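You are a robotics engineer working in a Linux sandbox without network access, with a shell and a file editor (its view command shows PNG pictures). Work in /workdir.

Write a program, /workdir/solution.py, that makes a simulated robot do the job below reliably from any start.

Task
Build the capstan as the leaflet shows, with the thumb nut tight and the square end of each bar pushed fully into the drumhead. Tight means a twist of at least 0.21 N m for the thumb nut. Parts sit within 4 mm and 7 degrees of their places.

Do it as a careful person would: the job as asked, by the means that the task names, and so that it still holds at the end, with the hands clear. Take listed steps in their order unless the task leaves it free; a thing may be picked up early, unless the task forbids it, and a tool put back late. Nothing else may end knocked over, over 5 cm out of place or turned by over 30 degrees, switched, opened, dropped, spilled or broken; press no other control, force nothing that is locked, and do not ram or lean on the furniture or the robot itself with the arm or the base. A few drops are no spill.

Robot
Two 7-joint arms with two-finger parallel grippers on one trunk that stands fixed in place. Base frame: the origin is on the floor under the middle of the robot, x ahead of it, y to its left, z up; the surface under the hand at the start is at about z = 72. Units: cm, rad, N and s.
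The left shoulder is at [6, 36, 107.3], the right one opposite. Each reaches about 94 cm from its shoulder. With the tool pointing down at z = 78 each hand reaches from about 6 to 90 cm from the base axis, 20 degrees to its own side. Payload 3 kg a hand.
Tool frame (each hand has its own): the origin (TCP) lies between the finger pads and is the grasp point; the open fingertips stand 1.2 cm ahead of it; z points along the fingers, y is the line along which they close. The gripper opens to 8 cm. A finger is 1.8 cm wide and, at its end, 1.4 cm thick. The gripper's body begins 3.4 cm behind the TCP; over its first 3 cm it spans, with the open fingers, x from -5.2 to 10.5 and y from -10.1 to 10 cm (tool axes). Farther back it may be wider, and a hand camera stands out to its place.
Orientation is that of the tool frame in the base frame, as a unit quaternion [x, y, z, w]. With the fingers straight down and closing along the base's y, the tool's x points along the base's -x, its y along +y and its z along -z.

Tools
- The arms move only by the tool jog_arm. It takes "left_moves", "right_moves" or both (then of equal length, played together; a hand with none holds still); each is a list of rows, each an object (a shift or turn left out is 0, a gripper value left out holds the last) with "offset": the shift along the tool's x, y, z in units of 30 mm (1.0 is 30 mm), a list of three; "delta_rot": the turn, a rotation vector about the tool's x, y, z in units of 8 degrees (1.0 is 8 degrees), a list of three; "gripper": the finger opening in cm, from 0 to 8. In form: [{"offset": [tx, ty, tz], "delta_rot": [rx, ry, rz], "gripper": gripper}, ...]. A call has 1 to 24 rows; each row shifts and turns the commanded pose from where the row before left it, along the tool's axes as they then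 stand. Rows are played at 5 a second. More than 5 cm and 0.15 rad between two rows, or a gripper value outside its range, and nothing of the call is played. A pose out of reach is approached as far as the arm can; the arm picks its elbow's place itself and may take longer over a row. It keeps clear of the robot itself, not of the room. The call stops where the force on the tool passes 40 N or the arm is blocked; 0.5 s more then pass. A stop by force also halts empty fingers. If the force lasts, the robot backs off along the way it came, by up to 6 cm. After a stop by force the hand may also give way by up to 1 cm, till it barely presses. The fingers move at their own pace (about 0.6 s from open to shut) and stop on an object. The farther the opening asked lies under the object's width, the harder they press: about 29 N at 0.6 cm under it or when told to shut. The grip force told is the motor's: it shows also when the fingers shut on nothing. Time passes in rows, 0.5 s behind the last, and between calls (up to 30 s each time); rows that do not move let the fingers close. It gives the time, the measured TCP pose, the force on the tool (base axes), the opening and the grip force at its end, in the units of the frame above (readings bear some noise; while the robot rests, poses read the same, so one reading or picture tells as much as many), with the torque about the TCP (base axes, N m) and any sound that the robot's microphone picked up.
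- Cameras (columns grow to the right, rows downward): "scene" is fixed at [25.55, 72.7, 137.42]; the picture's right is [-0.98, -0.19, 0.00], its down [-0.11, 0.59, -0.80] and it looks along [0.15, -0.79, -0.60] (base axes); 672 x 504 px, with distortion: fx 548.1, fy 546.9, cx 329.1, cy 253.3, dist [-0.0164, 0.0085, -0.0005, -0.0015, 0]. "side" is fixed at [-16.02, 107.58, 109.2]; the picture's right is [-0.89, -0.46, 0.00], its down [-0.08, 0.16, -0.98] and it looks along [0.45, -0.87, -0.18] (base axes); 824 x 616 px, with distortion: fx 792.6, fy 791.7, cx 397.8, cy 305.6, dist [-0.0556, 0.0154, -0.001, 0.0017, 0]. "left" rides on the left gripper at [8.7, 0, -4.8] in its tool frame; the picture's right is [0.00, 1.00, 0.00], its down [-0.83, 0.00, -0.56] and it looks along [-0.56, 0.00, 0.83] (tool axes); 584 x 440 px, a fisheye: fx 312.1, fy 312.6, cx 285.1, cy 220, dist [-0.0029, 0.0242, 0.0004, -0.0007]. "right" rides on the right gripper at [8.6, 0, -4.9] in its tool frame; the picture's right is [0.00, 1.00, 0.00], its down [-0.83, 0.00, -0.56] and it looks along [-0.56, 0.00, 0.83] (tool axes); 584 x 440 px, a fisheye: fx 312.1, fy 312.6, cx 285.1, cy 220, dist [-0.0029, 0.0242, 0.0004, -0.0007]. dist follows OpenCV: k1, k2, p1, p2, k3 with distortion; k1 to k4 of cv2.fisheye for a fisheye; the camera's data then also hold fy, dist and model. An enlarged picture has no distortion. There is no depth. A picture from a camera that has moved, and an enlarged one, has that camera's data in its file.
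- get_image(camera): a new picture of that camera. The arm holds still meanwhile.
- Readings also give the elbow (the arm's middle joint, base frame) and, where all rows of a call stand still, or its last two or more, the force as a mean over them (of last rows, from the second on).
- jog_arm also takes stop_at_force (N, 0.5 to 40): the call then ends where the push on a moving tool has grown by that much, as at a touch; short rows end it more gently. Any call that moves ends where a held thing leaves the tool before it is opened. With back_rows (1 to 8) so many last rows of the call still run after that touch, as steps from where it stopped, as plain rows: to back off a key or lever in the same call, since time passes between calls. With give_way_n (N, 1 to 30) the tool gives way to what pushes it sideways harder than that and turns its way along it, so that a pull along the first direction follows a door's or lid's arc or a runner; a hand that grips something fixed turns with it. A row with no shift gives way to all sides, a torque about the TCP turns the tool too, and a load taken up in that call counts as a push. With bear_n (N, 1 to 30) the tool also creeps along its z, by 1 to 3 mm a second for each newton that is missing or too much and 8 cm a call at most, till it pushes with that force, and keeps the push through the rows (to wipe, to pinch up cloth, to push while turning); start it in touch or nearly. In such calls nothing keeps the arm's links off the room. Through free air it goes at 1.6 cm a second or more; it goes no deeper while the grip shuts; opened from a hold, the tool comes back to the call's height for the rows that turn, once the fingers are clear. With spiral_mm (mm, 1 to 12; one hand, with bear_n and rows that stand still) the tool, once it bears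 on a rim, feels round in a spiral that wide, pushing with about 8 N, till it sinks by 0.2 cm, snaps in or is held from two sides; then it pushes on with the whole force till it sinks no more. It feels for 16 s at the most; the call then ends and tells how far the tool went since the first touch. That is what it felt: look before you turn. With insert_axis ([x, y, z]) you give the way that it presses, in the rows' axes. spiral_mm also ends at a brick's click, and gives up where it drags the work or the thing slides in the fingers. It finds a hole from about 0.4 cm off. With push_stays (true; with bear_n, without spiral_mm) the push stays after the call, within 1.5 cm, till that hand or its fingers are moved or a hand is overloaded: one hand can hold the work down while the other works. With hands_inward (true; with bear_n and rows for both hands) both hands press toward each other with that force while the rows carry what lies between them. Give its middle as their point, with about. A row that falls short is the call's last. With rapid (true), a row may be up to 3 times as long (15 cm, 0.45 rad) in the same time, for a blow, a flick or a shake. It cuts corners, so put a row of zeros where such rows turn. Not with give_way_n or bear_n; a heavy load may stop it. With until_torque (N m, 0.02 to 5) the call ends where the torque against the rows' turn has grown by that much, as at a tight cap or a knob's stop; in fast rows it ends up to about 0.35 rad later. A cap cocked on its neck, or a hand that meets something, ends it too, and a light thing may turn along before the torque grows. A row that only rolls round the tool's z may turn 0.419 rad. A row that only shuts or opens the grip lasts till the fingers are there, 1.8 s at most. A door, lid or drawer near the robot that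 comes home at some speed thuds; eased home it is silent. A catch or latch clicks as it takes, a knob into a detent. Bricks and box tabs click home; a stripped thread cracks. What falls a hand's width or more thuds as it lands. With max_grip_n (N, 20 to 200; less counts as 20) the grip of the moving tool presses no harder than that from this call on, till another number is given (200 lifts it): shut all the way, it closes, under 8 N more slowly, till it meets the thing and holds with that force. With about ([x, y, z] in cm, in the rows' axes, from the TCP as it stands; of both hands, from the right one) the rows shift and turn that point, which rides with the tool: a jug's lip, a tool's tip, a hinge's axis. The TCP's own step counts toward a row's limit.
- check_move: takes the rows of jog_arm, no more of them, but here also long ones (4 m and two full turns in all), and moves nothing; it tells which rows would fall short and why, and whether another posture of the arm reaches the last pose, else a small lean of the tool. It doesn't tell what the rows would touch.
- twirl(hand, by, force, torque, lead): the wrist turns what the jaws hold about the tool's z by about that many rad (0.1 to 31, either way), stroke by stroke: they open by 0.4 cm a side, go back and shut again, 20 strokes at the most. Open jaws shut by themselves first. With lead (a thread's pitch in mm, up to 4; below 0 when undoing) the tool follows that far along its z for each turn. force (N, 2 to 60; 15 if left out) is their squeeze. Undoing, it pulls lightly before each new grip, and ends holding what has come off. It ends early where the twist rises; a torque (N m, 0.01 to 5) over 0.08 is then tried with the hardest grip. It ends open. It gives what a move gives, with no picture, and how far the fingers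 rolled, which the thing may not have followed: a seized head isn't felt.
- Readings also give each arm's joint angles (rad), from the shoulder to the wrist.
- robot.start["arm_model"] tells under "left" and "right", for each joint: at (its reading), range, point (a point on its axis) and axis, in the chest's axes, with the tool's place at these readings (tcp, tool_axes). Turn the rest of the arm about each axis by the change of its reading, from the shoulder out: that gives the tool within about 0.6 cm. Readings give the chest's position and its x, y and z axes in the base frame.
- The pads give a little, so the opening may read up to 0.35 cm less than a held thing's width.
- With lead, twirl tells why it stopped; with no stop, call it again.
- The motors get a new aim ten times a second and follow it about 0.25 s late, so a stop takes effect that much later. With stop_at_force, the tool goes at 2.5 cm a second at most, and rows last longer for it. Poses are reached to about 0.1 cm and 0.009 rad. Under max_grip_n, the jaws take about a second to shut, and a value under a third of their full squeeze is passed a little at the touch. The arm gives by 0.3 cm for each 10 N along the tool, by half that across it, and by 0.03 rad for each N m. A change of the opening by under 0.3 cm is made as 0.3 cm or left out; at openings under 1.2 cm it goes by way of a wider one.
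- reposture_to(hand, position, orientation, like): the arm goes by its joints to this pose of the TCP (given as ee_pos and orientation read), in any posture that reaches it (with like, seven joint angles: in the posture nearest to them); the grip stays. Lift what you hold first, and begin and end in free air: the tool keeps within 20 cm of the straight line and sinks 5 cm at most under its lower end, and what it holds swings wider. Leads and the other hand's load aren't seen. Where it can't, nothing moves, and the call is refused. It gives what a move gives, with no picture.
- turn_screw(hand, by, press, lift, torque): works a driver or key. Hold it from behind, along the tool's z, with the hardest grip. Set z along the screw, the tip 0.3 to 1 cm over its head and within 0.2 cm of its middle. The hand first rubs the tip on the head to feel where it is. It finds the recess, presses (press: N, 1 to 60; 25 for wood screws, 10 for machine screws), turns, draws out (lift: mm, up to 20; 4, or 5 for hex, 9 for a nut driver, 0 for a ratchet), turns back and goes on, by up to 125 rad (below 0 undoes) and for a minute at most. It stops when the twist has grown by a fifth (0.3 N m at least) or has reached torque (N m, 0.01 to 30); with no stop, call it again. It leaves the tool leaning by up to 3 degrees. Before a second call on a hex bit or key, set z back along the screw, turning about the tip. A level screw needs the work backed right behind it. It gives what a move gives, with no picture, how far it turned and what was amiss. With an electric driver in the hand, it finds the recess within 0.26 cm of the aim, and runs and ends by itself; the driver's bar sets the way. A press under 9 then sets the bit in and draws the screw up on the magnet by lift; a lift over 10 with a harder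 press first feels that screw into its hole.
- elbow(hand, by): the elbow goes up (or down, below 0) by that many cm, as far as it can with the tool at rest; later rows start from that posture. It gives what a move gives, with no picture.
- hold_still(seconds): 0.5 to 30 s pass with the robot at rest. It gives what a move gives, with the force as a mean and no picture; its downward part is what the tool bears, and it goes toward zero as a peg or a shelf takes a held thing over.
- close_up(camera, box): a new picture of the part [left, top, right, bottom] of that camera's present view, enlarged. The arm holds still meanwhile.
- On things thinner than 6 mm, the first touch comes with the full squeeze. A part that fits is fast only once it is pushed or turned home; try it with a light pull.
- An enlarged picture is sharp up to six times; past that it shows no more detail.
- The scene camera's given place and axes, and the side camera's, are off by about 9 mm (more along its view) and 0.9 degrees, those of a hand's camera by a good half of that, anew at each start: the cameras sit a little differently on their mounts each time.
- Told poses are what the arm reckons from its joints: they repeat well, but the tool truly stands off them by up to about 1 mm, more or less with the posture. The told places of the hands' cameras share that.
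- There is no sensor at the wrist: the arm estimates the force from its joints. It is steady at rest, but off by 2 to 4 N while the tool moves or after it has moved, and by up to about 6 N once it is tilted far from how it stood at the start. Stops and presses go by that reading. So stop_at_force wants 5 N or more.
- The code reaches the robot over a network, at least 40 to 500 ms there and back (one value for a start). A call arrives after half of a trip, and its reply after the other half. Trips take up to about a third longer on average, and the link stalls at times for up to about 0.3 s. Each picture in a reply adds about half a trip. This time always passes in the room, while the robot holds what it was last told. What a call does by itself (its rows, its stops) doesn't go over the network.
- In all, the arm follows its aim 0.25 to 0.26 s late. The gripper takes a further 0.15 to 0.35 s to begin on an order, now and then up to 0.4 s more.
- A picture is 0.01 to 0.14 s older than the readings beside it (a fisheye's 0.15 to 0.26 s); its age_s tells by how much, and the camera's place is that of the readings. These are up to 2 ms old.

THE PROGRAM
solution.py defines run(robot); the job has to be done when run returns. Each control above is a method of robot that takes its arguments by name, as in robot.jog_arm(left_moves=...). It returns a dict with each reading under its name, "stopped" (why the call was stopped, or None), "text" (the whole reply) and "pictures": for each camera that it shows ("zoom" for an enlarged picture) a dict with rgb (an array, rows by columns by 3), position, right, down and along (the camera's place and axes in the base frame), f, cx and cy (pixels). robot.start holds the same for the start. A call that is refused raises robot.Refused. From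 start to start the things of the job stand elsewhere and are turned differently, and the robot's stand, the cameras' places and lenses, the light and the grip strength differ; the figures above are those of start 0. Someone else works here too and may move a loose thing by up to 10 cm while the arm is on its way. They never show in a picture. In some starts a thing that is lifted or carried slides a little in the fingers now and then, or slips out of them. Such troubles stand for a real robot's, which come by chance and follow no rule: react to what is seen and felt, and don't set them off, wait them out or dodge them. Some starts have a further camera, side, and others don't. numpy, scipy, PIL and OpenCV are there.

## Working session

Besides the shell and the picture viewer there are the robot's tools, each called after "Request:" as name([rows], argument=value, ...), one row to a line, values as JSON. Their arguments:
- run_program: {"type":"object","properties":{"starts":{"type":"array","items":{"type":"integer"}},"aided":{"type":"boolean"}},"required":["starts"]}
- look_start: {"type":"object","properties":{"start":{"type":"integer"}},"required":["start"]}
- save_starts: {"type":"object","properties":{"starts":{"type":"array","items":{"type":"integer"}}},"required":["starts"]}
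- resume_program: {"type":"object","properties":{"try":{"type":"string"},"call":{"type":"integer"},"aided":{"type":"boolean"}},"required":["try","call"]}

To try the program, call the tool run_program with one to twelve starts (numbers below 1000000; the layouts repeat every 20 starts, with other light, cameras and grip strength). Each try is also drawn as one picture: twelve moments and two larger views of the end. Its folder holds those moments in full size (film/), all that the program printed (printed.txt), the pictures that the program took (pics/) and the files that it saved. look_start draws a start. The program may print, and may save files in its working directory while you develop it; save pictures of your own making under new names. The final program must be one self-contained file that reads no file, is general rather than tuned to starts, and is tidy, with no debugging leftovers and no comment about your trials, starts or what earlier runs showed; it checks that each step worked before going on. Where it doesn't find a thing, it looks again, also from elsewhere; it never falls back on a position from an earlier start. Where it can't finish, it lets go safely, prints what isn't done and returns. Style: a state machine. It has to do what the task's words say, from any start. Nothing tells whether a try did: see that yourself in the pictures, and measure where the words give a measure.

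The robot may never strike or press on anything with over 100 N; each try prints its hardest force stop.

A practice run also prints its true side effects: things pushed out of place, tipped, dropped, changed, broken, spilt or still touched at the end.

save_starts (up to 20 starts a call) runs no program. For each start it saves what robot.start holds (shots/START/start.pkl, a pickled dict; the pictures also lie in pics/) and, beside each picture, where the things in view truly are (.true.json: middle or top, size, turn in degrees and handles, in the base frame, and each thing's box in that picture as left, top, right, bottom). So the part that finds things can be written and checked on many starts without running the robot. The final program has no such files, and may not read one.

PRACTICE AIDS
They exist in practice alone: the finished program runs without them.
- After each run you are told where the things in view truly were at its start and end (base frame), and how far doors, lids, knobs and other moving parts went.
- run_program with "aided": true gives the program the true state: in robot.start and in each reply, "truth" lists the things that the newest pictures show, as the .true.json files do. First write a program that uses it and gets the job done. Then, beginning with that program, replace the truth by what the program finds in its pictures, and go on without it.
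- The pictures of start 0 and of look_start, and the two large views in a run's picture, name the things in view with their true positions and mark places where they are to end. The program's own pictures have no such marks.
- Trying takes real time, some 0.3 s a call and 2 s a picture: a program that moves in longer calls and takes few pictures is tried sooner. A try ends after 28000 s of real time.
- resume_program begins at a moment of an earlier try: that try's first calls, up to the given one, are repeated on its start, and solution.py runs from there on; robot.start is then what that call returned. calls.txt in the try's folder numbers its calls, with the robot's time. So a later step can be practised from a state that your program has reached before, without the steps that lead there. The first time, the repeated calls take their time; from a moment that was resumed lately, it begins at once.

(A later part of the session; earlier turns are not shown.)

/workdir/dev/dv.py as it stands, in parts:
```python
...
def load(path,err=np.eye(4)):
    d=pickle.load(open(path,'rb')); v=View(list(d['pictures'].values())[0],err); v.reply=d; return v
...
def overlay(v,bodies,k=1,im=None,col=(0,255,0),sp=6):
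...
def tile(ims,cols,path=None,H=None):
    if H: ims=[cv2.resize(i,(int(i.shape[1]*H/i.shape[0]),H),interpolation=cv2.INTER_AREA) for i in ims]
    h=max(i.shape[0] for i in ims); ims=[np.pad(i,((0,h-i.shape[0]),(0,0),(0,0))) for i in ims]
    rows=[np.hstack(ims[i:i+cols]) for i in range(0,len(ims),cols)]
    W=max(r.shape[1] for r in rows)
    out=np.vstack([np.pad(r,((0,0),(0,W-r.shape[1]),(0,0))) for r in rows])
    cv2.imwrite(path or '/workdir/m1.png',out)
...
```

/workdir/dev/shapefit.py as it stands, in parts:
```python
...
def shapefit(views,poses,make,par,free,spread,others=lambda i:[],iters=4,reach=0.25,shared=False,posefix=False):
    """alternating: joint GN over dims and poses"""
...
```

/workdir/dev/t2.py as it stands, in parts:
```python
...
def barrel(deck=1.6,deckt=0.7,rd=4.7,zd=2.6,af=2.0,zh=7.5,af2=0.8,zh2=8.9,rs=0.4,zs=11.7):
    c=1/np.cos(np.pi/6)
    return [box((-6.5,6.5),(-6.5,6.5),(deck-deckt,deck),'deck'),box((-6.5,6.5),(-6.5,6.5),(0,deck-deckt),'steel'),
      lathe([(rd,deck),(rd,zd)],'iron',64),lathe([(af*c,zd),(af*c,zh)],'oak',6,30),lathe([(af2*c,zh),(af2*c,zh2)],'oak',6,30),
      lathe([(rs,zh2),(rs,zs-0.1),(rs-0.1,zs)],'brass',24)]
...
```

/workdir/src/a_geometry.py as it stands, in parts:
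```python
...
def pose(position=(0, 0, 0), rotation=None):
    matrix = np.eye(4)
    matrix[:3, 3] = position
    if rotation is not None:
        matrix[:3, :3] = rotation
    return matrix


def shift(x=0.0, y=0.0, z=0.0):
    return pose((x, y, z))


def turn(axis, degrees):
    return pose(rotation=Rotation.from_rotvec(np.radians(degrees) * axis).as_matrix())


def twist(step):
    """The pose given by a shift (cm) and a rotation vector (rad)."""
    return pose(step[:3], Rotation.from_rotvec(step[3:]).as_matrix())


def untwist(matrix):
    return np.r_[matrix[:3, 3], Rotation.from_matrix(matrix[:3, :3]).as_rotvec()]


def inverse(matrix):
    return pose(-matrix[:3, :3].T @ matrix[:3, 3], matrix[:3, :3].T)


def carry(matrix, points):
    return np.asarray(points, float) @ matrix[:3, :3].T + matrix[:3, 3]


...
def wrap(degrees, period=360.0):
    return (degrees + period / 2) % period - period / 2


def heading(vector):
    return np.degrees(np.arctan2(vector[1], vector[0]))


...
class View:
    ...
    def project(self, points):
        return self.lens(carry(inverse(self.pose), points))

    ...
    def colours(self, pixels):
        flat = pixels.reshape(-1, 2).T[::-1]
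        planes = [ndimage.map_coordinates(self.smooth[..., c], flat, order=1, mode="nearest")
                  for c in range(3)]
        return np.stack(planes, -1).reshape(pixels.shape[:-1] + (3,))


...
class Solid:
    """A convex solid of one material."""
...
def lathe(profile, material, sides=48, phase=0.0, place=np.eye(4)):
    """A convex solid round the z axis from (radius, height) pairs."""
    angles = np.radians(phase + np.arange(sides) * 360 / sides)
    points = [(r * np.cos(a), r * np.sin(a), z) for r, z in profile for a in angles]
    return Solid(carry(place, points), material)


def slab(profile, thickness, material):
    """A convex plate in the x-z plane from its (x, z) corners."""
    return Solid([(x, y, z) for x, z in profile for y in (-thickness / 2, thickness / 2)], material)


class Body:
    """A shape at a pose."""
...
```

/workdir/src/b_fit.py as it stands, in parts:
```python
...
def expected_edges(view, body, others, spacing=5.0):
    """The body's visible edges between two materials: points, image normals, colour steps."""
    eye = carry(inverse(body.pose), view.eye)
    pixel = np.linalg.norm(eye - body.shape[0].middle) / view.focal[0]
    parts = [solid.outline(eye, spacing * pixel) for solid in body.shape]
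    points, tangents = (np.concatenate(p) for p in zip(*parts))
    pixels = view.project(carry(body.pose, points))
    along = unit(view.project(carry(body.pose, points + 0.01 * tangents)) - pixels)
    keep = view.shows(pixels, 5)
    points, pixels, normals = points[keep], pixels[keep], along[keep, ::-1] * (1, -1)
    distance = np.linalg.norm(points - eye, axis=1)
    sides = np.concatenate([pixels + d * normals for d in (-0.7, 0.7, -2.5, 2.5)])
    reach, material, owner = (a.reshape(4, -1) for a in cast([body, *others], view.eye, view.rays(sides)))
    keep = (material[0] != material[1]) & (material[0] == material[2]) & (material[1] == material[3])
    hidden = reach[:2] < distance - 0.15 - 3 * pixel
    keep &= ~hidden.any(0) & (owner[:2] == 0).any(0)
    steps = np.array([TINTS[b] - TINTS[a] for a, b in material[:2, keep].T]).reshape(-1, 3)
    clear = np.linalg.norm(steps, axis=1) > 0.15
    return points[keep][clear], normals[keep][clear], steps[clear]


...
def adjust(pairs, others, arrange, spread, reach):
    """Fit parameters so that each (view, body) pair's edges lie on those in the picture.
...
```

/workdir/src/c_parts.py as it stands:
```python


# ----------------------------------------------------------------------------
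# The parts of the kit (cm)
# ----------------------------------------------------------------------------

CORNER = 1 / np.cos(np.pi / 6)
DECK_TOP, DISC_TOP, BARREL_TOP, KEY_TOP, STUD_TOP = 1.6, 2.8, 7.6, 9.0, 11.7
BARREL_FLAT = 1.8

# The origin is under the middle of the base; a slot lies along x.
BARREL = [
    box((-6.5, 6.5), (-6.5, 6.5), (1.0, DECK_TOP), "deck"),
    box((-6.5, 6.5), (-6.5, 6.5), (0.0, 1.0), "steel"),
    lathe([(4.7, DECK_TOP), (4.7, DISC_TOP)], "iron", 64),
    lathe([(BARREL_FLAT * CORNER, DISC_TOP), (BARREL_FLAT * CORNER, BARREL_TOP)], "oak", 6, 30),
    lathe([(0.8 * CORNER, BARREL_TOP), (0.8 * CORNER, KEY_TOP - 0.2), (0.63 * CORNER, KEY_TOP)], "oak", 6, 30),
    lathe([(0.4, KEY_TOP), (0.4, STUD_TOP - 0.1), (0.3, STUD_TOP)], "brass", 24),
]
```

View /workdir/m1.png

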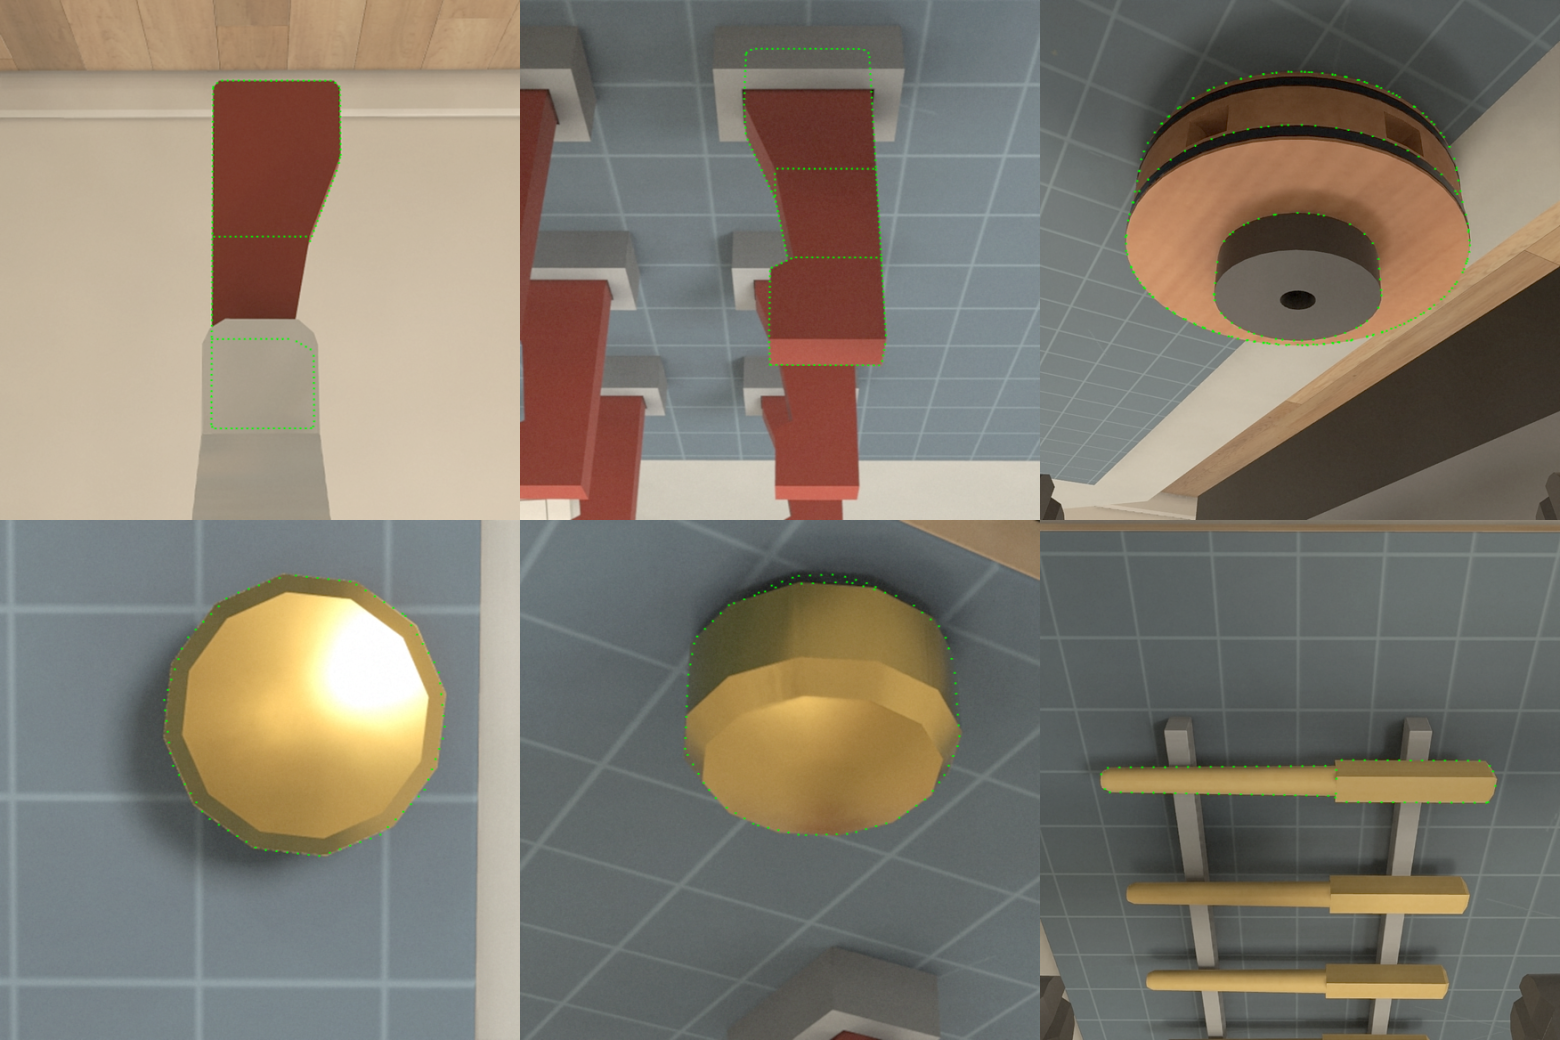

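```bash
cd /workdir; python3 - <<'EOF'
import re
p='src/b_fit.py'; s=open(p).read()
s=s.replace('''    hidden = reach[:2]''','''    keep &= (material != "vague").all(0)
    hidden = reach[:2]''')
open(p,'w').write(s)
EOF
cd dev; cat > t7.py <<'EOF'
from shapefit import *
DL=pickle.load(open('D0left.pkl','rb'))
def tool(v,h):
    return pose(v.reply[h+'_ee_pos'],Rotation.from_quat(v.reply[h+'_orientation']).as_matrix())
def fingers(w,xf=0.88,xb=-0.88,top=-0.5,tip=1.2,c=0.3,yo=1.0,yf=1.43,ft=-0.6):
    out=[]
    for s in (-1,1):
        side=lambda t:[(xf,t),(xb,t),(xf,tip-c),(xb,tip-c),(xf-c,tip),(xb+c,tip)]
        def part(t,y0,y1,m): return Solid([(x,s*(w/2+y),z) for x,z in side(t) for y in (y0,y1)],m)
        out+=[part(top,0.35,yo,'pad'),part(top,0,0.35,'vague'),part(ft,yo,yf,'hand'),
          Solid([(x,s*(w/2+y),z) for x,y,z in [(a*0.9,b,ft) for a in (-1,1) for b in (yo-0.05,yf+0.05)]+[(a*1.05,b,-2.4) for a in (-1,1) for b in (1.7,2.7)]],'vague')]
    return out
r='../runs/005_start0/'
vs=[load(r+'pre.pkl',DL),load(r+'at.pkl',DL),load(r+'held.pkl',DL),load('../runs/004_start0/cal1.pkl',DL),load('../runs/004_start0/cal5.pkl',DL)]
print([k for k in vs[0].reply if k!='pictures'])
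# tool pose from told camera
M=pose([8.72,0.17,-4.84],np.column_stack([[0.001,1,-0.001],[-.827,0,-.562],[-.562,0.002,.827]])); M[:3,:3]=Rotation.from_matrix(M[:3,:3]).as_matrix()
ws=[2.99,2.99,0.77,7.94,7.94]
ims=[]
for v,w in zip(vs,ws):
    b=Body(fingers(w),v.told@inverse(M)); ims.append(overlay(v,[b],sp=5))
tile([ims[0],ims[2],cv2.resize(ims[3][240:,30:230],None,fx=2.92,fy=2.92)],3)
EOF
python3 t7.py
```

```text
['stopped', 'text', '2.56 times; it has an f, cx and cy of its own']
```

View /workdir/m1.png

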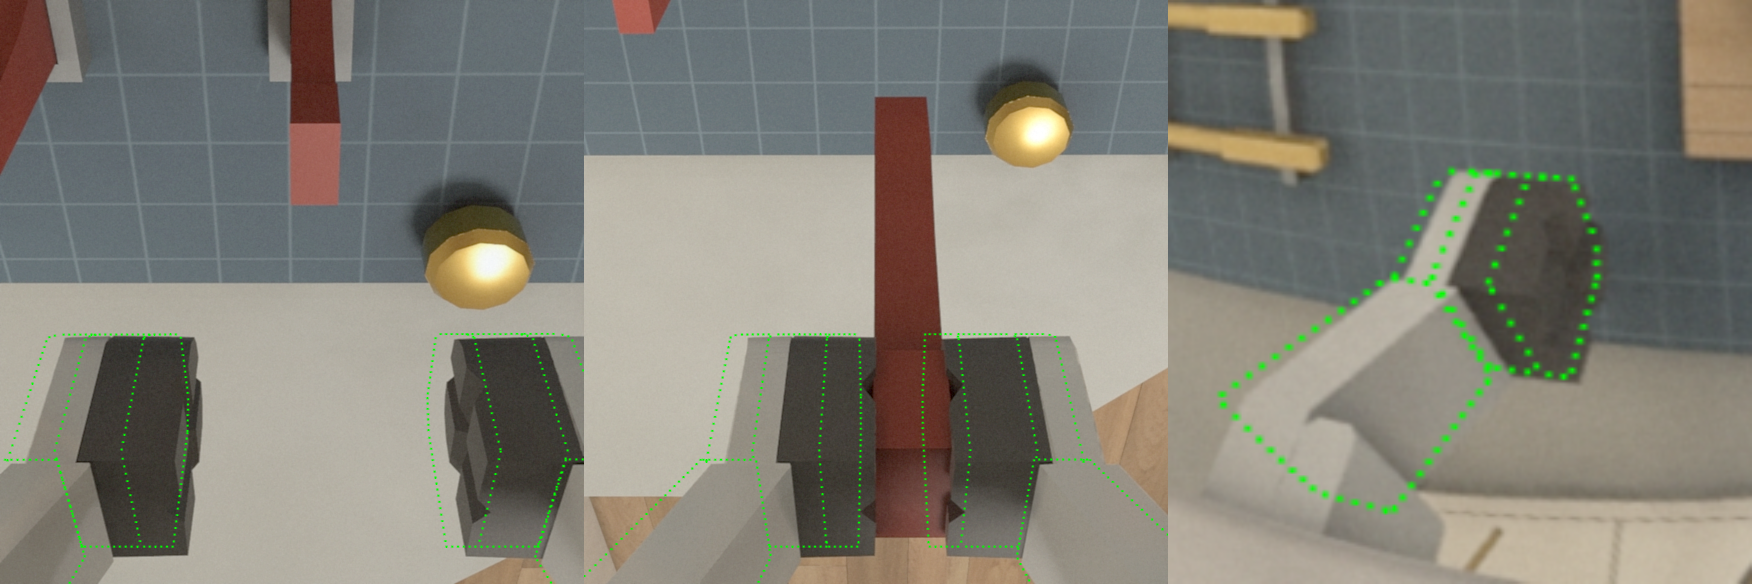

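```bash
cd /workdir/dev; cat > t8.py <<'EOF'
from dv import *
import re
v=load('../runs/004_start0/cal0.pkl'); print(v.reply['text'])
lines=[l for l in open('../runs/004_start0/printed.txt') if l.startswith('move left')][-12:]
for i,l in enumerate(lines):
    a=[np.array(x.split(),float) for x in re.findall(r'\[([^\]]*)\]',l)[:2]]
    p=a[0]+a[1]; v=load(f'../runs/004_start0/cal{i}z.pkl')
    Rm=Rotation.from_matrix(np.column_stack([[0,1,0],[-.827,0,-.562],[-.562,0,.827]])).as_matrix()
    R=v.told[:3,:3]@Rm.T
    d=v.eye-p
    print(i,R.T@d, d-R@[8.6,0,-4.9])
EOF
python3 t8.py
```

```text
taken
0 [ 8.759  0.212 -4.85 ] [-0.159  0.212 -0.051]
1 [ 8.761  0.175 -4.835] [-0.173  0.175  0.025]
2 [ 8.721  0.191 -4.848] [-0.111  0.191 -0.072]
3 [ 8.91   0.09  -4.842] [-0.076  0.314 -0.059]
4 [ 8.879 -0.068 -4.832] [ 0.078  0.276 -0.068]
5 [ 8.865 -0.124 -4.784] [0.037 0.312 0.008]
6 [ 8.895  0.054 -4.793] [-0.11   0.297 -0.028]
7 [ 8.58   0.032 -4.755] [-0.018  0.035 -0.144]
8 [ 8.521 -0.121 -4.789] [ 0.065  0.129 -0.111]
9 [ 8.607 -0.071 -4.867] [ 0.071  0.018 -0.027]
10 [ 8.598  0.088 -4.875] [-0.078  0.04  -0.025]
11 [ 8.746  0.166 -4.811] [-0.164  0.166 -0.048]
```

```bash
cd /workdir/dev; cat > t9.py <<'EOF'
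from shapefit import *
import re
exec(open('t7.py').read().split("r='../runs/005")[0].split("DL=")[1].split('\n',1)[1])
Rm=Rotation.from_matrix(np.column_stack([[0.001,1,-0.001],[-.827,0,-.562],[-.562,0.002,.827]])).as_matrix()
M0=pose([8.7,0,-4.85],Rm)
lines=[l for l in open('../runs/004_start0/printed.txt') if l.startswith('move left')][-12:]
vs=[];tools=[]
for i,l in enumerate(lines):
    a=[np.array(x.split(),float) for x in re.findall(r'\[([^\]]*)\]',l)[:2]]
    v=load(f'../runs/004_start0/cal{i}z.pkl'); vs.append(v); tools.append(pose(a[0]+a[1],v.told[:3,:3]@Rm.T))
B0=shift(49,0,72.9)@turn(Z,-90); b=Body(BARREL,B0); out={}
def arrange(x):
    out['M']=M0@twist(x[:6]); b.pose=B0@twist(x[6:])
    for v,t in zip(vs,tools): v.pose=t@out['M']
s=adjust([(v,b) for v in vs],[],arrange,[.6,.6,.6,.01,.01,.01,.5,.5,.5,.003,.003,.02],1.2)
M=out['M']; print(s,M[:3,3],b.position)
r='../runs/005_start0/'
fv=[load(r+'pre.pkl'),load(r+'at.pkl'),load(r+'held.pkl'),load('../runs/004_start0/cal1.pkl'),load('../runs/004_start0/cal5.pkl')]
ws=[2.99,2.99,0.77,7.94,7.94]
for v in fv: v.pose=M
par=dict(xf=0.88,xb=-0.88,top=-0.5,tip=1.2,c=0.3,yo=0.93,yf=1.40,ft=-0.6)
for k in (0,2,3):
    p2,T=shapefit([fv[k]],[np.eye(4)],lambda **p:fingers(ws[k],**p),par,['xf','xb','top','tip','yo','yf'],[.001,.1,.001,.01,.01,.2],reach=0.15,iters=5)
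    print(untwist(T[0]))
    if k==0: pb=p2;Tb=T[0]
ims=[overlay(v,[Body(fingers(w,**pb),Tb)],sp=5) for v,w in zip(fv,ws)]
tile([ims[0],ims[2],cv2.resize(ims[3][240:,30:230],None,fx=2.92,fy=2.92)],3)
EOF
python3 t9.py
```

```text
0.8644097526749693 [ 7.962 -0.246 -5.06 ] [48.968  0.049 72.897]
med res 0.143 {'xf': '0.865+-0.014', 'xb': '-0.903+-0.267', 'top': '-0.551+-0.136', 'tip': '1.230+-0.011', 'yo': '0.961+-0.005', 'yf': '1.360+-0.029'}
[-0.     0.038  0.    -0.     0.     0.008]
med res 0.122 {'xf': '0.866+-0.014', 'xb': '-0.880+-0.300', 'top': '-0.528+-0.020', 'tip': '1.228+-0.011', 'yo': '0.950+-0.003', 'yf': '1.400+-0.300'}
[ 0.     0.034  0.    -0.     0.     0.01 ]
med res 0.056 {'xf': '0.900+-0.039', 'xb': '-0.929+-0.267', 'top': '-0.513+-0.137', 'tip': '1.200+-0.044', 'yo': '0.962+-0.026', 'yf': '1.455+-0.030'}
[-0.     0.033 -0.    -0.    -0.     0.008]
```

View /workdir/m1.png

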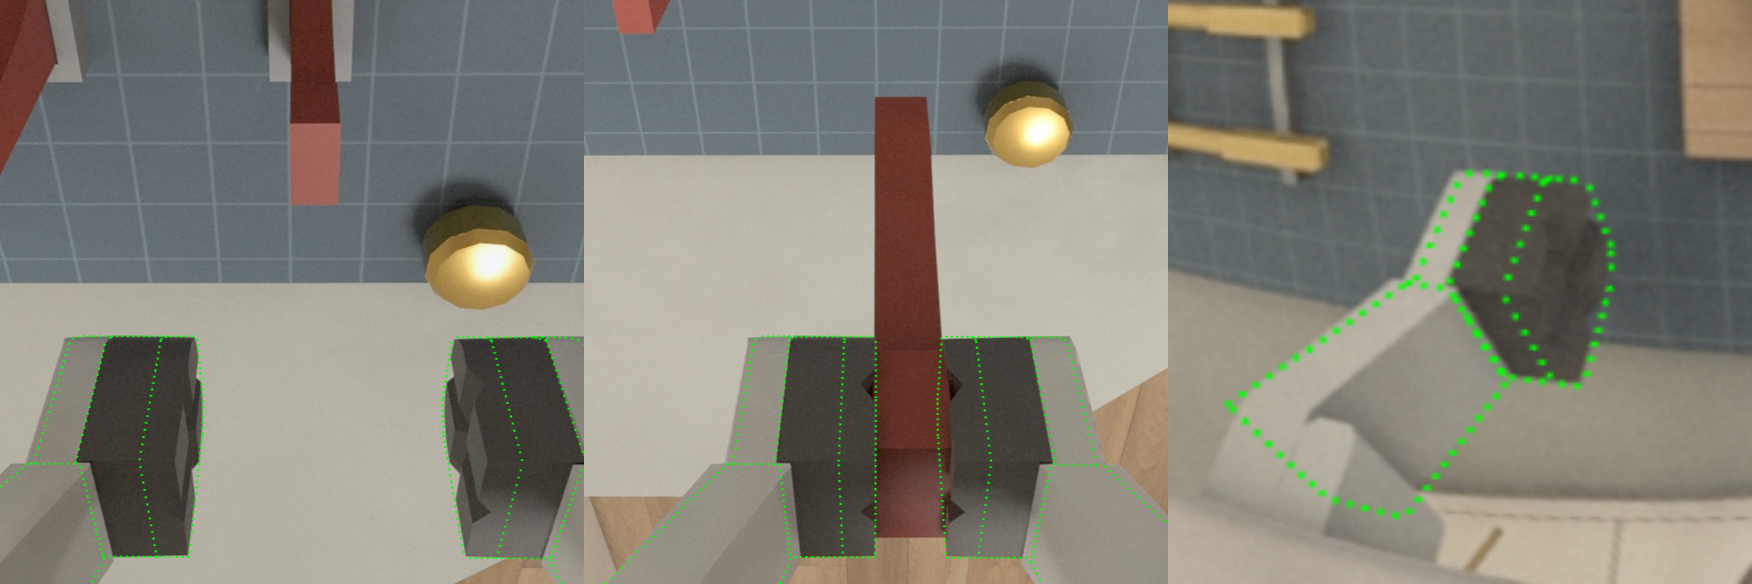

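```bash
cd /workdir; cat >> src/c_parts.py <<'EOF'

# The origin is at the foot of the straight back; x points away from the barrel.
WHELP_HEIGHT = 5.8
WHELP = [
    slab([(0.12, 0), (2.03, 0), (2.15, 0.12), (2.15, 1.3), (1.62, 2.7), (0, 2.7), (0, 0.12)], 0.8, "red"),
    slab([(0, 2.7), (1.62, 2.7), (1.32, 4.4), (0, 4.4)], 0.8, "red"),
    slab([(0, 4.4), (1.32, 4.4), (1.67, 4.6), (1.67, WHELP_HEIGHT), (0, WHELP_HEIGHT)], 0.8, "red"),
]
HOLDER = [box((-0.45, 2.6), (-0.85, 0.85), (0.0, 1.0), "holder")]

# The origin is under the middle; a bar hole lies along x.
DRUM_RADIUS, DRUM_TOP, HUB_TOP, HOLE_LEVEL, HOLE_MOUTH = 4.4, 2.2, 3.3, 1.25, 1.04
DRUMHEAD = [lathe([(DRUM_RADIUS, low), (DRUM_RADIUS, high)], material, 64) for low, high, material in
            ((0.0, 0.2, "drum"), (0.2, 0.5, "iron"), (0.5, 1.8, "drum"), (1.8, 2.1, "iron"), (2.1, DRUM_TOP, "drum"))]
DRUMHEAD.append(lathe([(2.1, DRUM_TOP), (2.1, HUB_TOP)], "iron"))

# The origin is under the middle; a corner lies along x.
NUT_HEIGHT = 1.8
NUT = [lathe([(1.4, 0.4), (1.4, 1.5), (1.15, NUT_HEIGHT)], "brass", 12), lathe([(0.9, 0.0), (0.9, 0.4)], "brass", 24)]

# The origin is the middle of the square end; x runs to the handle.
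BAR_LENGTH = 10.4
BAR = [
    Solid([(x, a * s, b * s) for x, s in ((0, 0.27), (0.15, 0.4), (4.2, 0.4)) for a in (-1, 1) for b in (-1, 1)], "ash"),
    lathe([(0.4, 4.2), (0.33, BAR_LENGTH - 0.18), (0.18, BAR_LENGTH)], "ash", 20, place=turn(Y, 90)),
]


def finger_shape(opening):
    """Both fingers in the tool frame; faces that aren't modelled closely are vague."""
    shape = []
    for side in (-1, 1):
        for top, inner, outer, material in ((-0.53, 0.35, 0.96, "pad"), (-0.53, 0.02, 0.35, "vague"),
                                            (-0.6, 0.96, 1.43, "hand")):
            corners = [(0.88, top), (-0.9, top), (0.88, 0.92), (-0.9, 0.92), (0.58, 1.22), (-0.6, 1.22)]
            shape.append(Solid([(x, side * (opening / 2 + y), z) for x, z in corners for y in (inner, outer)], material))
        arm = [(0.9, 0.85, -0.6), (0.9, 1.5, -0.6), (1.1, 1.6, -3.4), (1.1, 3.2, -2.4), (1.1, 3.2, -3.4)]
        shape.append(Solid([(a * x, side * (opening / 2 + y), z) for x, y, z in arm for a in (-1, 1)], "vague"))
    return shape
EOF
cd dev; cat > t10.py <<'EOF'
from shapefit import *
r='../runs/007_start0/'
DR=pickle.load(open('D0right.pkl','rb'))
vs=[load(r+f'drum{i}.pkl',DR) for i in (0,2,3,4)]+[load('../runs/005_start0/drum_heldf.pkl',DR),load('../runs/003_start0/drum_side.pkl')]
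Ts=[shift(31.7,3.2,72.8)]*4+[shift(31.65,3.1,86.4),shift(31.5,3.1,72)]
ims=[]
for v,T in zip(vs,Ts):
    d=Body(DRUMHEAD,T); print(fit([v],d,[],[.5,.5,.5,1,1,0],0.6),d.position)
    a0=heading(v.eye-d.position)
    a,z=np.meshgrid(np.radians(a0+np.arange(-70,70,0.125)),np.arange(2.3,-0.1,-0.015))
    P=carry(d.pose,np.stack([4.4*np.cos(a),4.4*np.sin(a),z],-1))
    im=(255*(v.colours(v.project(P))[:,:,::-1]/130).clip(0,1)**0.7).astype(np.uint8).copy()
    for k in range(6):
        for e in (-6.8,6.8):
            x=int((wrap(87+60*k+e-a0)+70)*8); cv2.line(im,(x,0),(x,35),(0,255,0),1)
    ims.append(im)
tile(ims,1)
EOF
python3 t10.py
```

```text
0.81859410430839 [31.714  3.179 72.712]
0.9512670565302144 [31.736  3.319 72.745]
0.9011627906976745 [31.676  3.279 72.763]
0.8935185185185185 [31.682  3.224 72.745]
0.675 [31.622  3.032 86.325]
0.9336099585062241 [31.473  3.205 72.051]
```

View /workdir/m1.png

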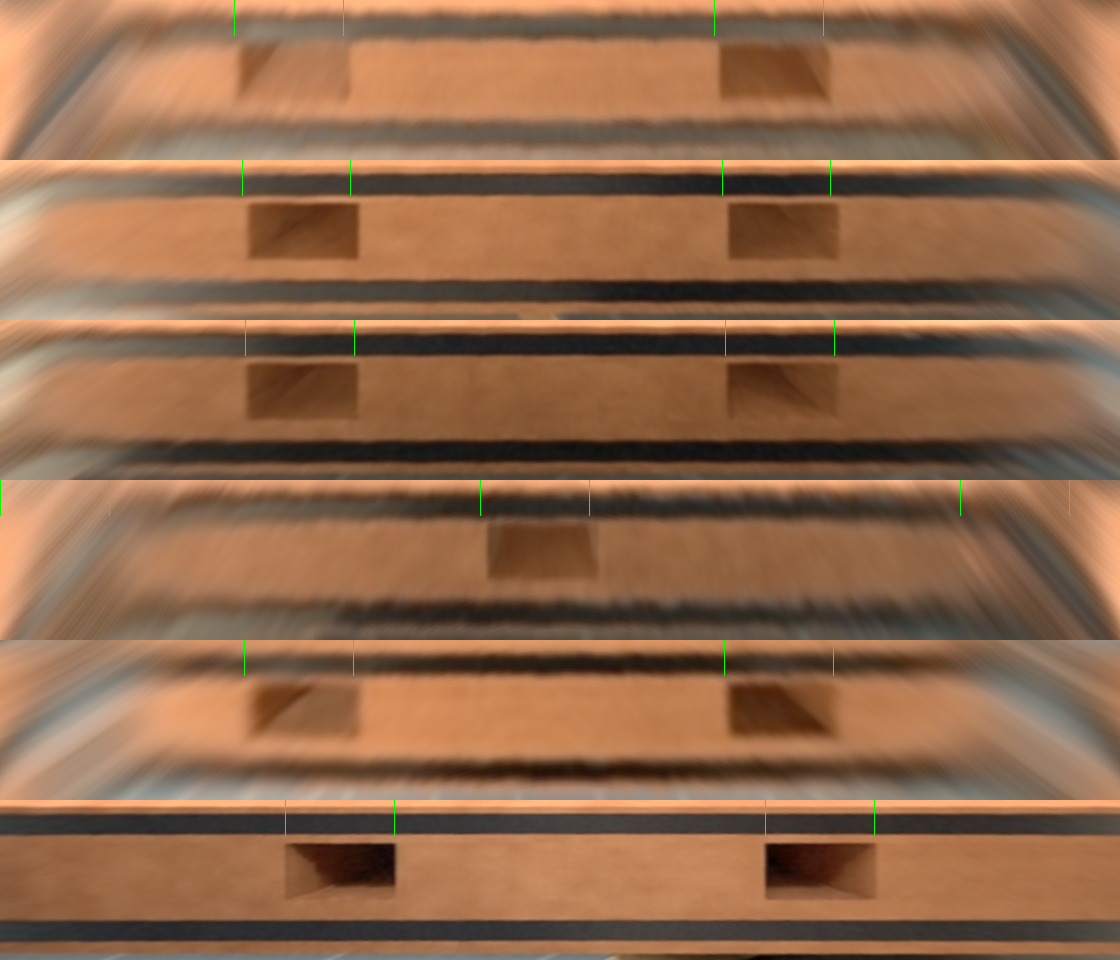

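```bash
cd /workdir; ls -la . src dev runs; cat src/a_geometry.py
```

```text
.:
total 9144
drwxr-xr-x  8 agent agent    4096 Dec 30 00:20 .
drwxr-xr-x 22 root  root     4096 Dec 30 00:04 ..
drwxr-xr-x  2 agent agent    4096 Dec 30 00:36 dev
-rw-r--r--  1 agent agent  848950 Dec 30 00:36 m1.png
-rw-r--r--  1 agent agent 1187646 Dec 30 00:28 m2.png
-rw-r--r--  1 agent agent 1395853 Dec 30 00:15 m3.png
-rw-r--r--  1 agent agent 5882311 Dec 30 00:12 m_scene.png
drwxr-xr-x  2 agent agent    4096 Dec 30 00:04 pics
drwxr-xr-x  8 agent agent    4096 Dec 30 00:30 runs
drwxr-xr-x 22 agent agent    4096 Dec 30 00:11 shots
-rw-r--r--  1 agent agent    4423 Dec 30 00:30 solution.py
drwxr-xr-x  2 agent agent    4096 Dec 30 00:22 src
drwxr-xr-x  3 agent agent    4096 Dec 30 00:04 start0

dev:
total 72
drwxr-xr-x 2 agent agent 4096 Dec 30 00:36 .
drwxr-xr-x 8 agent agent 4096 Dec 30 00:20 ..
-rw-r--r-- 1 agent agent  278 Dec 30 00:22 D0left.pkl
-rw-r--r-- 1 agent agent  278 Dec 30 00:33 D0right.pkl
-rw-r--r-- 1 agent agent 2237 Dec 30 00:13 base0.py
-rw-r--r-- 1 agent agent 1963 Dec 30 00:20 dv.py
-rw-r--r-- 1 agent agent  517 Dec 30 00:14 mont.py
-rw-r--r-- 1 agent agent 2308 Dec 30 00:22 shapefit.py
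-rw-r--r-- 1 agent agent 1190 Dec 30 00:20 t1.py
-rw-r--r-- 1 agent agent  848 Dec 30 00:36 t10.py
-rw-r--r-- 1 agent agent  890 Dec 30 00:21 t2.py
-rw-r--r-- 1 agent agent  817 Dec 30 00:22 t3.py
-rw-r--r-- 1 agent agent 1521 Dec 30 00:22 t4.py
-rw-r--r-- 1 agent agent 1456 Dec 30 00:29 t5.py
-rw-r--r-- 1 agent agent 3219 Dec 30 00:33 t6.py
-rw-r--r-- 1 agent agent 1344 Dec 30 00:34 t7.py
-rw-r--r-- 1 agent agent  522 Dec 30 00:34 t8.py
-rw-r--r-- 1 agent agent 1536 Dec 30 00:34 t9.py

runs:
total 32
drwxr-xr-x 8 agent agent 4096 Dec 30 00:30 .
drwxr-xr-x 8 agent agent 4096 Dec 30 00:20 ..
drwxr-xr-x 4 agent agent 4096 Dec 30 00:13 002_start0
drwxr-xr-x 4 agent agent 4096 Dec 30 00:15 003_start0
drwxr-xr-x 4 agent agent 4096 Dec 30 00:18 004_start0
drwxr-xr-x 4 agent agent 4096 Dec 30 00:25 005_start0
drwxr-xr-x 4 agent agent 4096 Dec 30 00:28 006_start0
drwxr-xr-x 4 agent agent 4096 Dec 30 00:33 007_start0

src:
total 32
drwxr-xr-x 2 agent agent 4096 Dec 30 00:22 .
drwxr-xr-x 8 agent agent 4096 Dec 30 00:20 ..
-rw-r--r-- 1 agent agent 8876 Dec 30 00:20 a_geometry.py
-rw-r--r-- 1 agent agent 6273 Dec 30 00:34 b_fit.py
-rw-r--r-- 1 agent agent 3059 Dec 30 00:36 c_parts.py
import cv2
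import numpy as np
from scipy import ndimage
from scipy.spatial import ConvexHull
from scipy.spatial.transform import Rotation

# ----------------------------------------------------------------------------
# Poses (4 x 4 matrices, cm) and cameras
# ----------------------------------------------------------------------------

X, Y, Z = np.eye(3)


def pose(position=(0, 0, 0), rotation=None):
    matrix = np.eye(4)
    matrix[:3, 3] = position
    if rotation is not None:
        matrix[:3, :3] = rotation
    return matrix


def shift(x=0.0, y=0.0, z=0.0):
    return pose((x, y, z))


def turn(axis, degrees):
    return pose(rotation=Rotation.from_rotvec(np.radians(degrees) * axis).as_matrix())


def twist(step):
    """The pose given by a shift (cm) and a rotation vector (rad)."""
    return pose(step[:3], Rotation.from_rotvec(step[3:]).as_matrix())


def untwist(matrix):
    return np.r_[matrix[:3, 3], Rotation.from_matrix(matrix[:3, :3]).as_rotvec()]


def inverse(matrix):
    return pose(-matrix[:3, :3].T @ matrix[:3, 3], matrix[:3, :3].T)


def carry(matrix, points):
    return np.asarray(points, float) @ matrix[:3, :3].T + matrix[:3, 3]


def unit(vectors):
    vectors = np.asarray(vectors, float)
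    return vectors / np.maximum(np.linalg.norm(vectors, axis=-1, keepdims=True), 1e-12)


def wrap(degrees, period=360.0):
    return (degrees + period / 2) % period - period / 2


def heading(vector):
    return np.degrees(np.arctan2(vector[1], vector[0]))


def angle_between(a, b):
    return np.degrees(np.arccos(np.clip(unit(a) @ unit(b), -1, 1)))


def frame(position, z_axis, x_hint):
    """A pose with the given z axis and its x axis as near to x_hint as may be."""
    z_axis = unit(z_axis)
    y_axis = unit(np.cross(z_axis, x_hint))
    return pose(position, np.column_stack([np.cross(y_axis, z_axis), y_axis, z_axis]))


class View:
    """A picture with its lens and the place of its camera."""

    def __init__(self, picture, mount_error=np.eye(4)):
        self.rgb = np.asarray(picture["rgb"], np.float32)
        self.height, self.width = self.rgb.shape[:2]
        axes = np.column_stack([picture["right"], picture["down"], picture["along"]])
        self.told = pose(picture["position"], Rotation.from_matrix(axes).as_matrix())
        self.pose = self.told @ mount_error
        self.focal = np.array([picture["f"], picture.get("fy", picture["f"])], float)
        self.centre = np.array([picture["cx"], picture["cy"]], float)
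        self.fisheye = picture.get("model") == "fisheye"
        self.dist = np.array(picture.get("dist", np.zeros(5)), float)
        self.smooth = cv2.GaussianBlur(self.rgb, (0, 0), 0.8)

    @property
    def eye(self):
        return self.pose[:3, 3]

    def lens(self, q):
        """Pixels of points given in the camera's own frame."""
        k = self.dist
        if self.fisheye:
            r = np.maximum(np.hypot(q[..., 0], q[..., 1]), 1e-9)
            a = np.arctan2(r, q[..., 2])
            bent = a * (1 + k[0] * a**2 + k[1] * a**4 + k[2] * a**6 + k[3] * a**8)
            return q[..., :2] * (bent / r)[..., None] * self.focal + self.centre
        flat = q[..., :2] / np.maximum(q[..., 2:], 1e-3)
        if k.any():
            x, y = flat[..., 0], flat[..., 1]
            r2 = np.minimum(x * x + y * y, 2.0)
            gain = 1 + k[0] * r2 + k[1] * r2**2 + k[4] * r2**3
            flat = np.stack([x * gain + 2 * k[2] * x * y + k[3] * (r2 + 2 * x * x),
                             y * gain + 2 * k[3] * x * y + k[2] * (r2 + 2 * y * y)], -1)
        return flat * self.focal + self.centre

    def project(self, points):
        return self.lens(carry(inverse(self.pose), points))

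    def rays(self, pixels):
        """Unit directions in the base frame through the given pixels."""
        pixels = np.asarray(pixels, float)
        flat = (pixels - self.centre) / self.focal
        for _ in range(8 if self.dist.any() else 1):
            if self.fisheye:
                a = np.linalg.norm(flat, axis=-1, keepdims=True)
                q = np.concatenate([flat * np.sinc(a / np.pi), np.cos(a)], -1)
            else:
                q = np.concatenate([flat, np.ones_like(flat[..., :1])], -1)
            flat = flat + (pixels - self.lens(q)) / self.focal
        return unit(q) @ self.pose[:3, :3].T

    def on_level(self, pixels, z):
        """Where the rays through the pixels meet the level plane at height z."""
        rays = self.rays(pixels)
        return self.eye + rays * ((z - self.eye[2]) / np.minimum(rays[..., 2:], -1e-3))

    def shows(self, pixels, margin=2):
        return ((pixels[..., 0] >= margin) & (pixels[..., 0] < self.width - margin)
                & (pixels[..., 1] >= margin) & (pixels[..., 1] < self.height - margin))

    def colours(self, pixels):
        flat = pixels.reshape(-1, 2).T[::-1]
        planes = [ndimage.map_coordinates(self.smooth[..., c], flat, order=1, mode="nearest")
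                  for c in range(3)]
        return np.stack(planes, -1).reshape(pixels.shape[:-1] + (3,))


# ----------------------------------------------------------------------------
# Shapes: unions of convex solids
# ----------------------------------------------------------------------------

class Solid:
    """A convex solid of one material."""

    def __init__(self, points, material):
        self.points = np.asarray(points, float)
        self.material = material
        hull = ConvexHull(self.points)
        self.planes, face = np.unique(np.round(hull.equations, 5) + 0.0, axis=0, return_inverse=True)
        face = face.ravel()
        edges = [(*np.delete(corners, k), face[i], face[j])
                 for i, (corners, neighbours) in enumerate(zip(hull.simplices, hull.neighbors))
                 for k, j in enumerate(neighbours) if j > i and face[i] != face[j]]
        self.edges = np.array(edges)
        self.middle = self.points.mean(0)
        self.radius = np.linalg.norm(self.points - self.middle, axis=1).max()

    def hit(self, eye, rays):
        """Distance along each ray to the solid; inf where it misses."""
        result = np.full(len(rays), np.inf)
        offset = self.middle - eye
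        near = offset @ offset - (rays @ offset) ** 2 < self.radius**2
        if near.any():
            slope = rays[near] @ self.planes[:, :3].T
            gap = self.planes[:, :3] @ eye + self.planes[:, 3]
            reach = -gap / np.where(np.abs(slope) < 1e-9, 1e-9, slope)
            enter = np.where(slope <= -1e-9, reach, -np.inf).max(1)
            leave = np.where(slope > -1e-9, reach, np.inf).min(1)
            result[near] = np.where((enter < leave) & (enter > 0), enter, np.inf)
        return result

    def outline(self, eye, spacing):
        """Points on the solid's outline as seen from eye, and their tangents."""
        front = self.planes[:, :3] @ eye + self.planes[:, 3] > 0
        rim = self.edges[front[self.edges[:, 2]] != front[self.edges[:, 3]]]
        start = self.points[rim[:, 0]]
        span = self.points[rim[:, 1]] - start
        seen = np.linalg.norm(np.cross(span, unit(start - eye)), axis=1)
        ends = np.cumsum(seen)
        marks = np.arange(spacing / 2, ends[-1], spacing) if len(rim) else np.zeros(0)
        which = np.searchsorted(ends, marks)
        share = 1 - (ends[which] - marks) / seen[which]
        return start[which] + span[which] * share[:, None], unit(span[which])


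def box(xs, ys, zs, material):
    return Solid([(x, y, z) for x in xs for y in ys for z in zs], material)


def lathe(profile, material, sides=48, phase=0.0, place=np.eye(4)):
    """A convex solid round the z axis from (radius, height) pairs."""
    angles = np.radians(phase + np.arange(sides) * 360 / sides)
    points = [(r * np.cos(a), r * np.sin(a), z) for r, z in profile for a in angles]
    return Solid(carry(place, points), material)


def slab(profile, thickness, material):
    """A convex plate in the x-z plane from its (x, z) corners."""
    return Solid([(x, y, z) for x, z in profile for y in (-thickness / 2, thickness / 2)], material)


class Body:
    """A shape at a pose."""

    def __init__(self, shape, place):
        self.shape, self.pose = shape, place

    @property
    def position(self):
        return self.pose[:3, 3]


def cast(bodies, eye, rays):
    """Distance to, material of and index of the first body on each ray."""
    distance = np.full(len(rays), np.inf)
    material = np.full(len(rays), "mat", object)
    owner = np.full(len(rays), -1)
    for index, body in enumerate(bodies):
        own_eye, own_rays = carry(inverse(body.pose), eye), rays @ body.pose[:3, :3]
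        for solid in body.shape:
            reach = solid.hit(own_eye, own_rays)
            nearer = reach < distance
            distance[nearer], material[nearer], owner[nearer] = reach[nearer], solid.material, index
    return distance, material, owner
```

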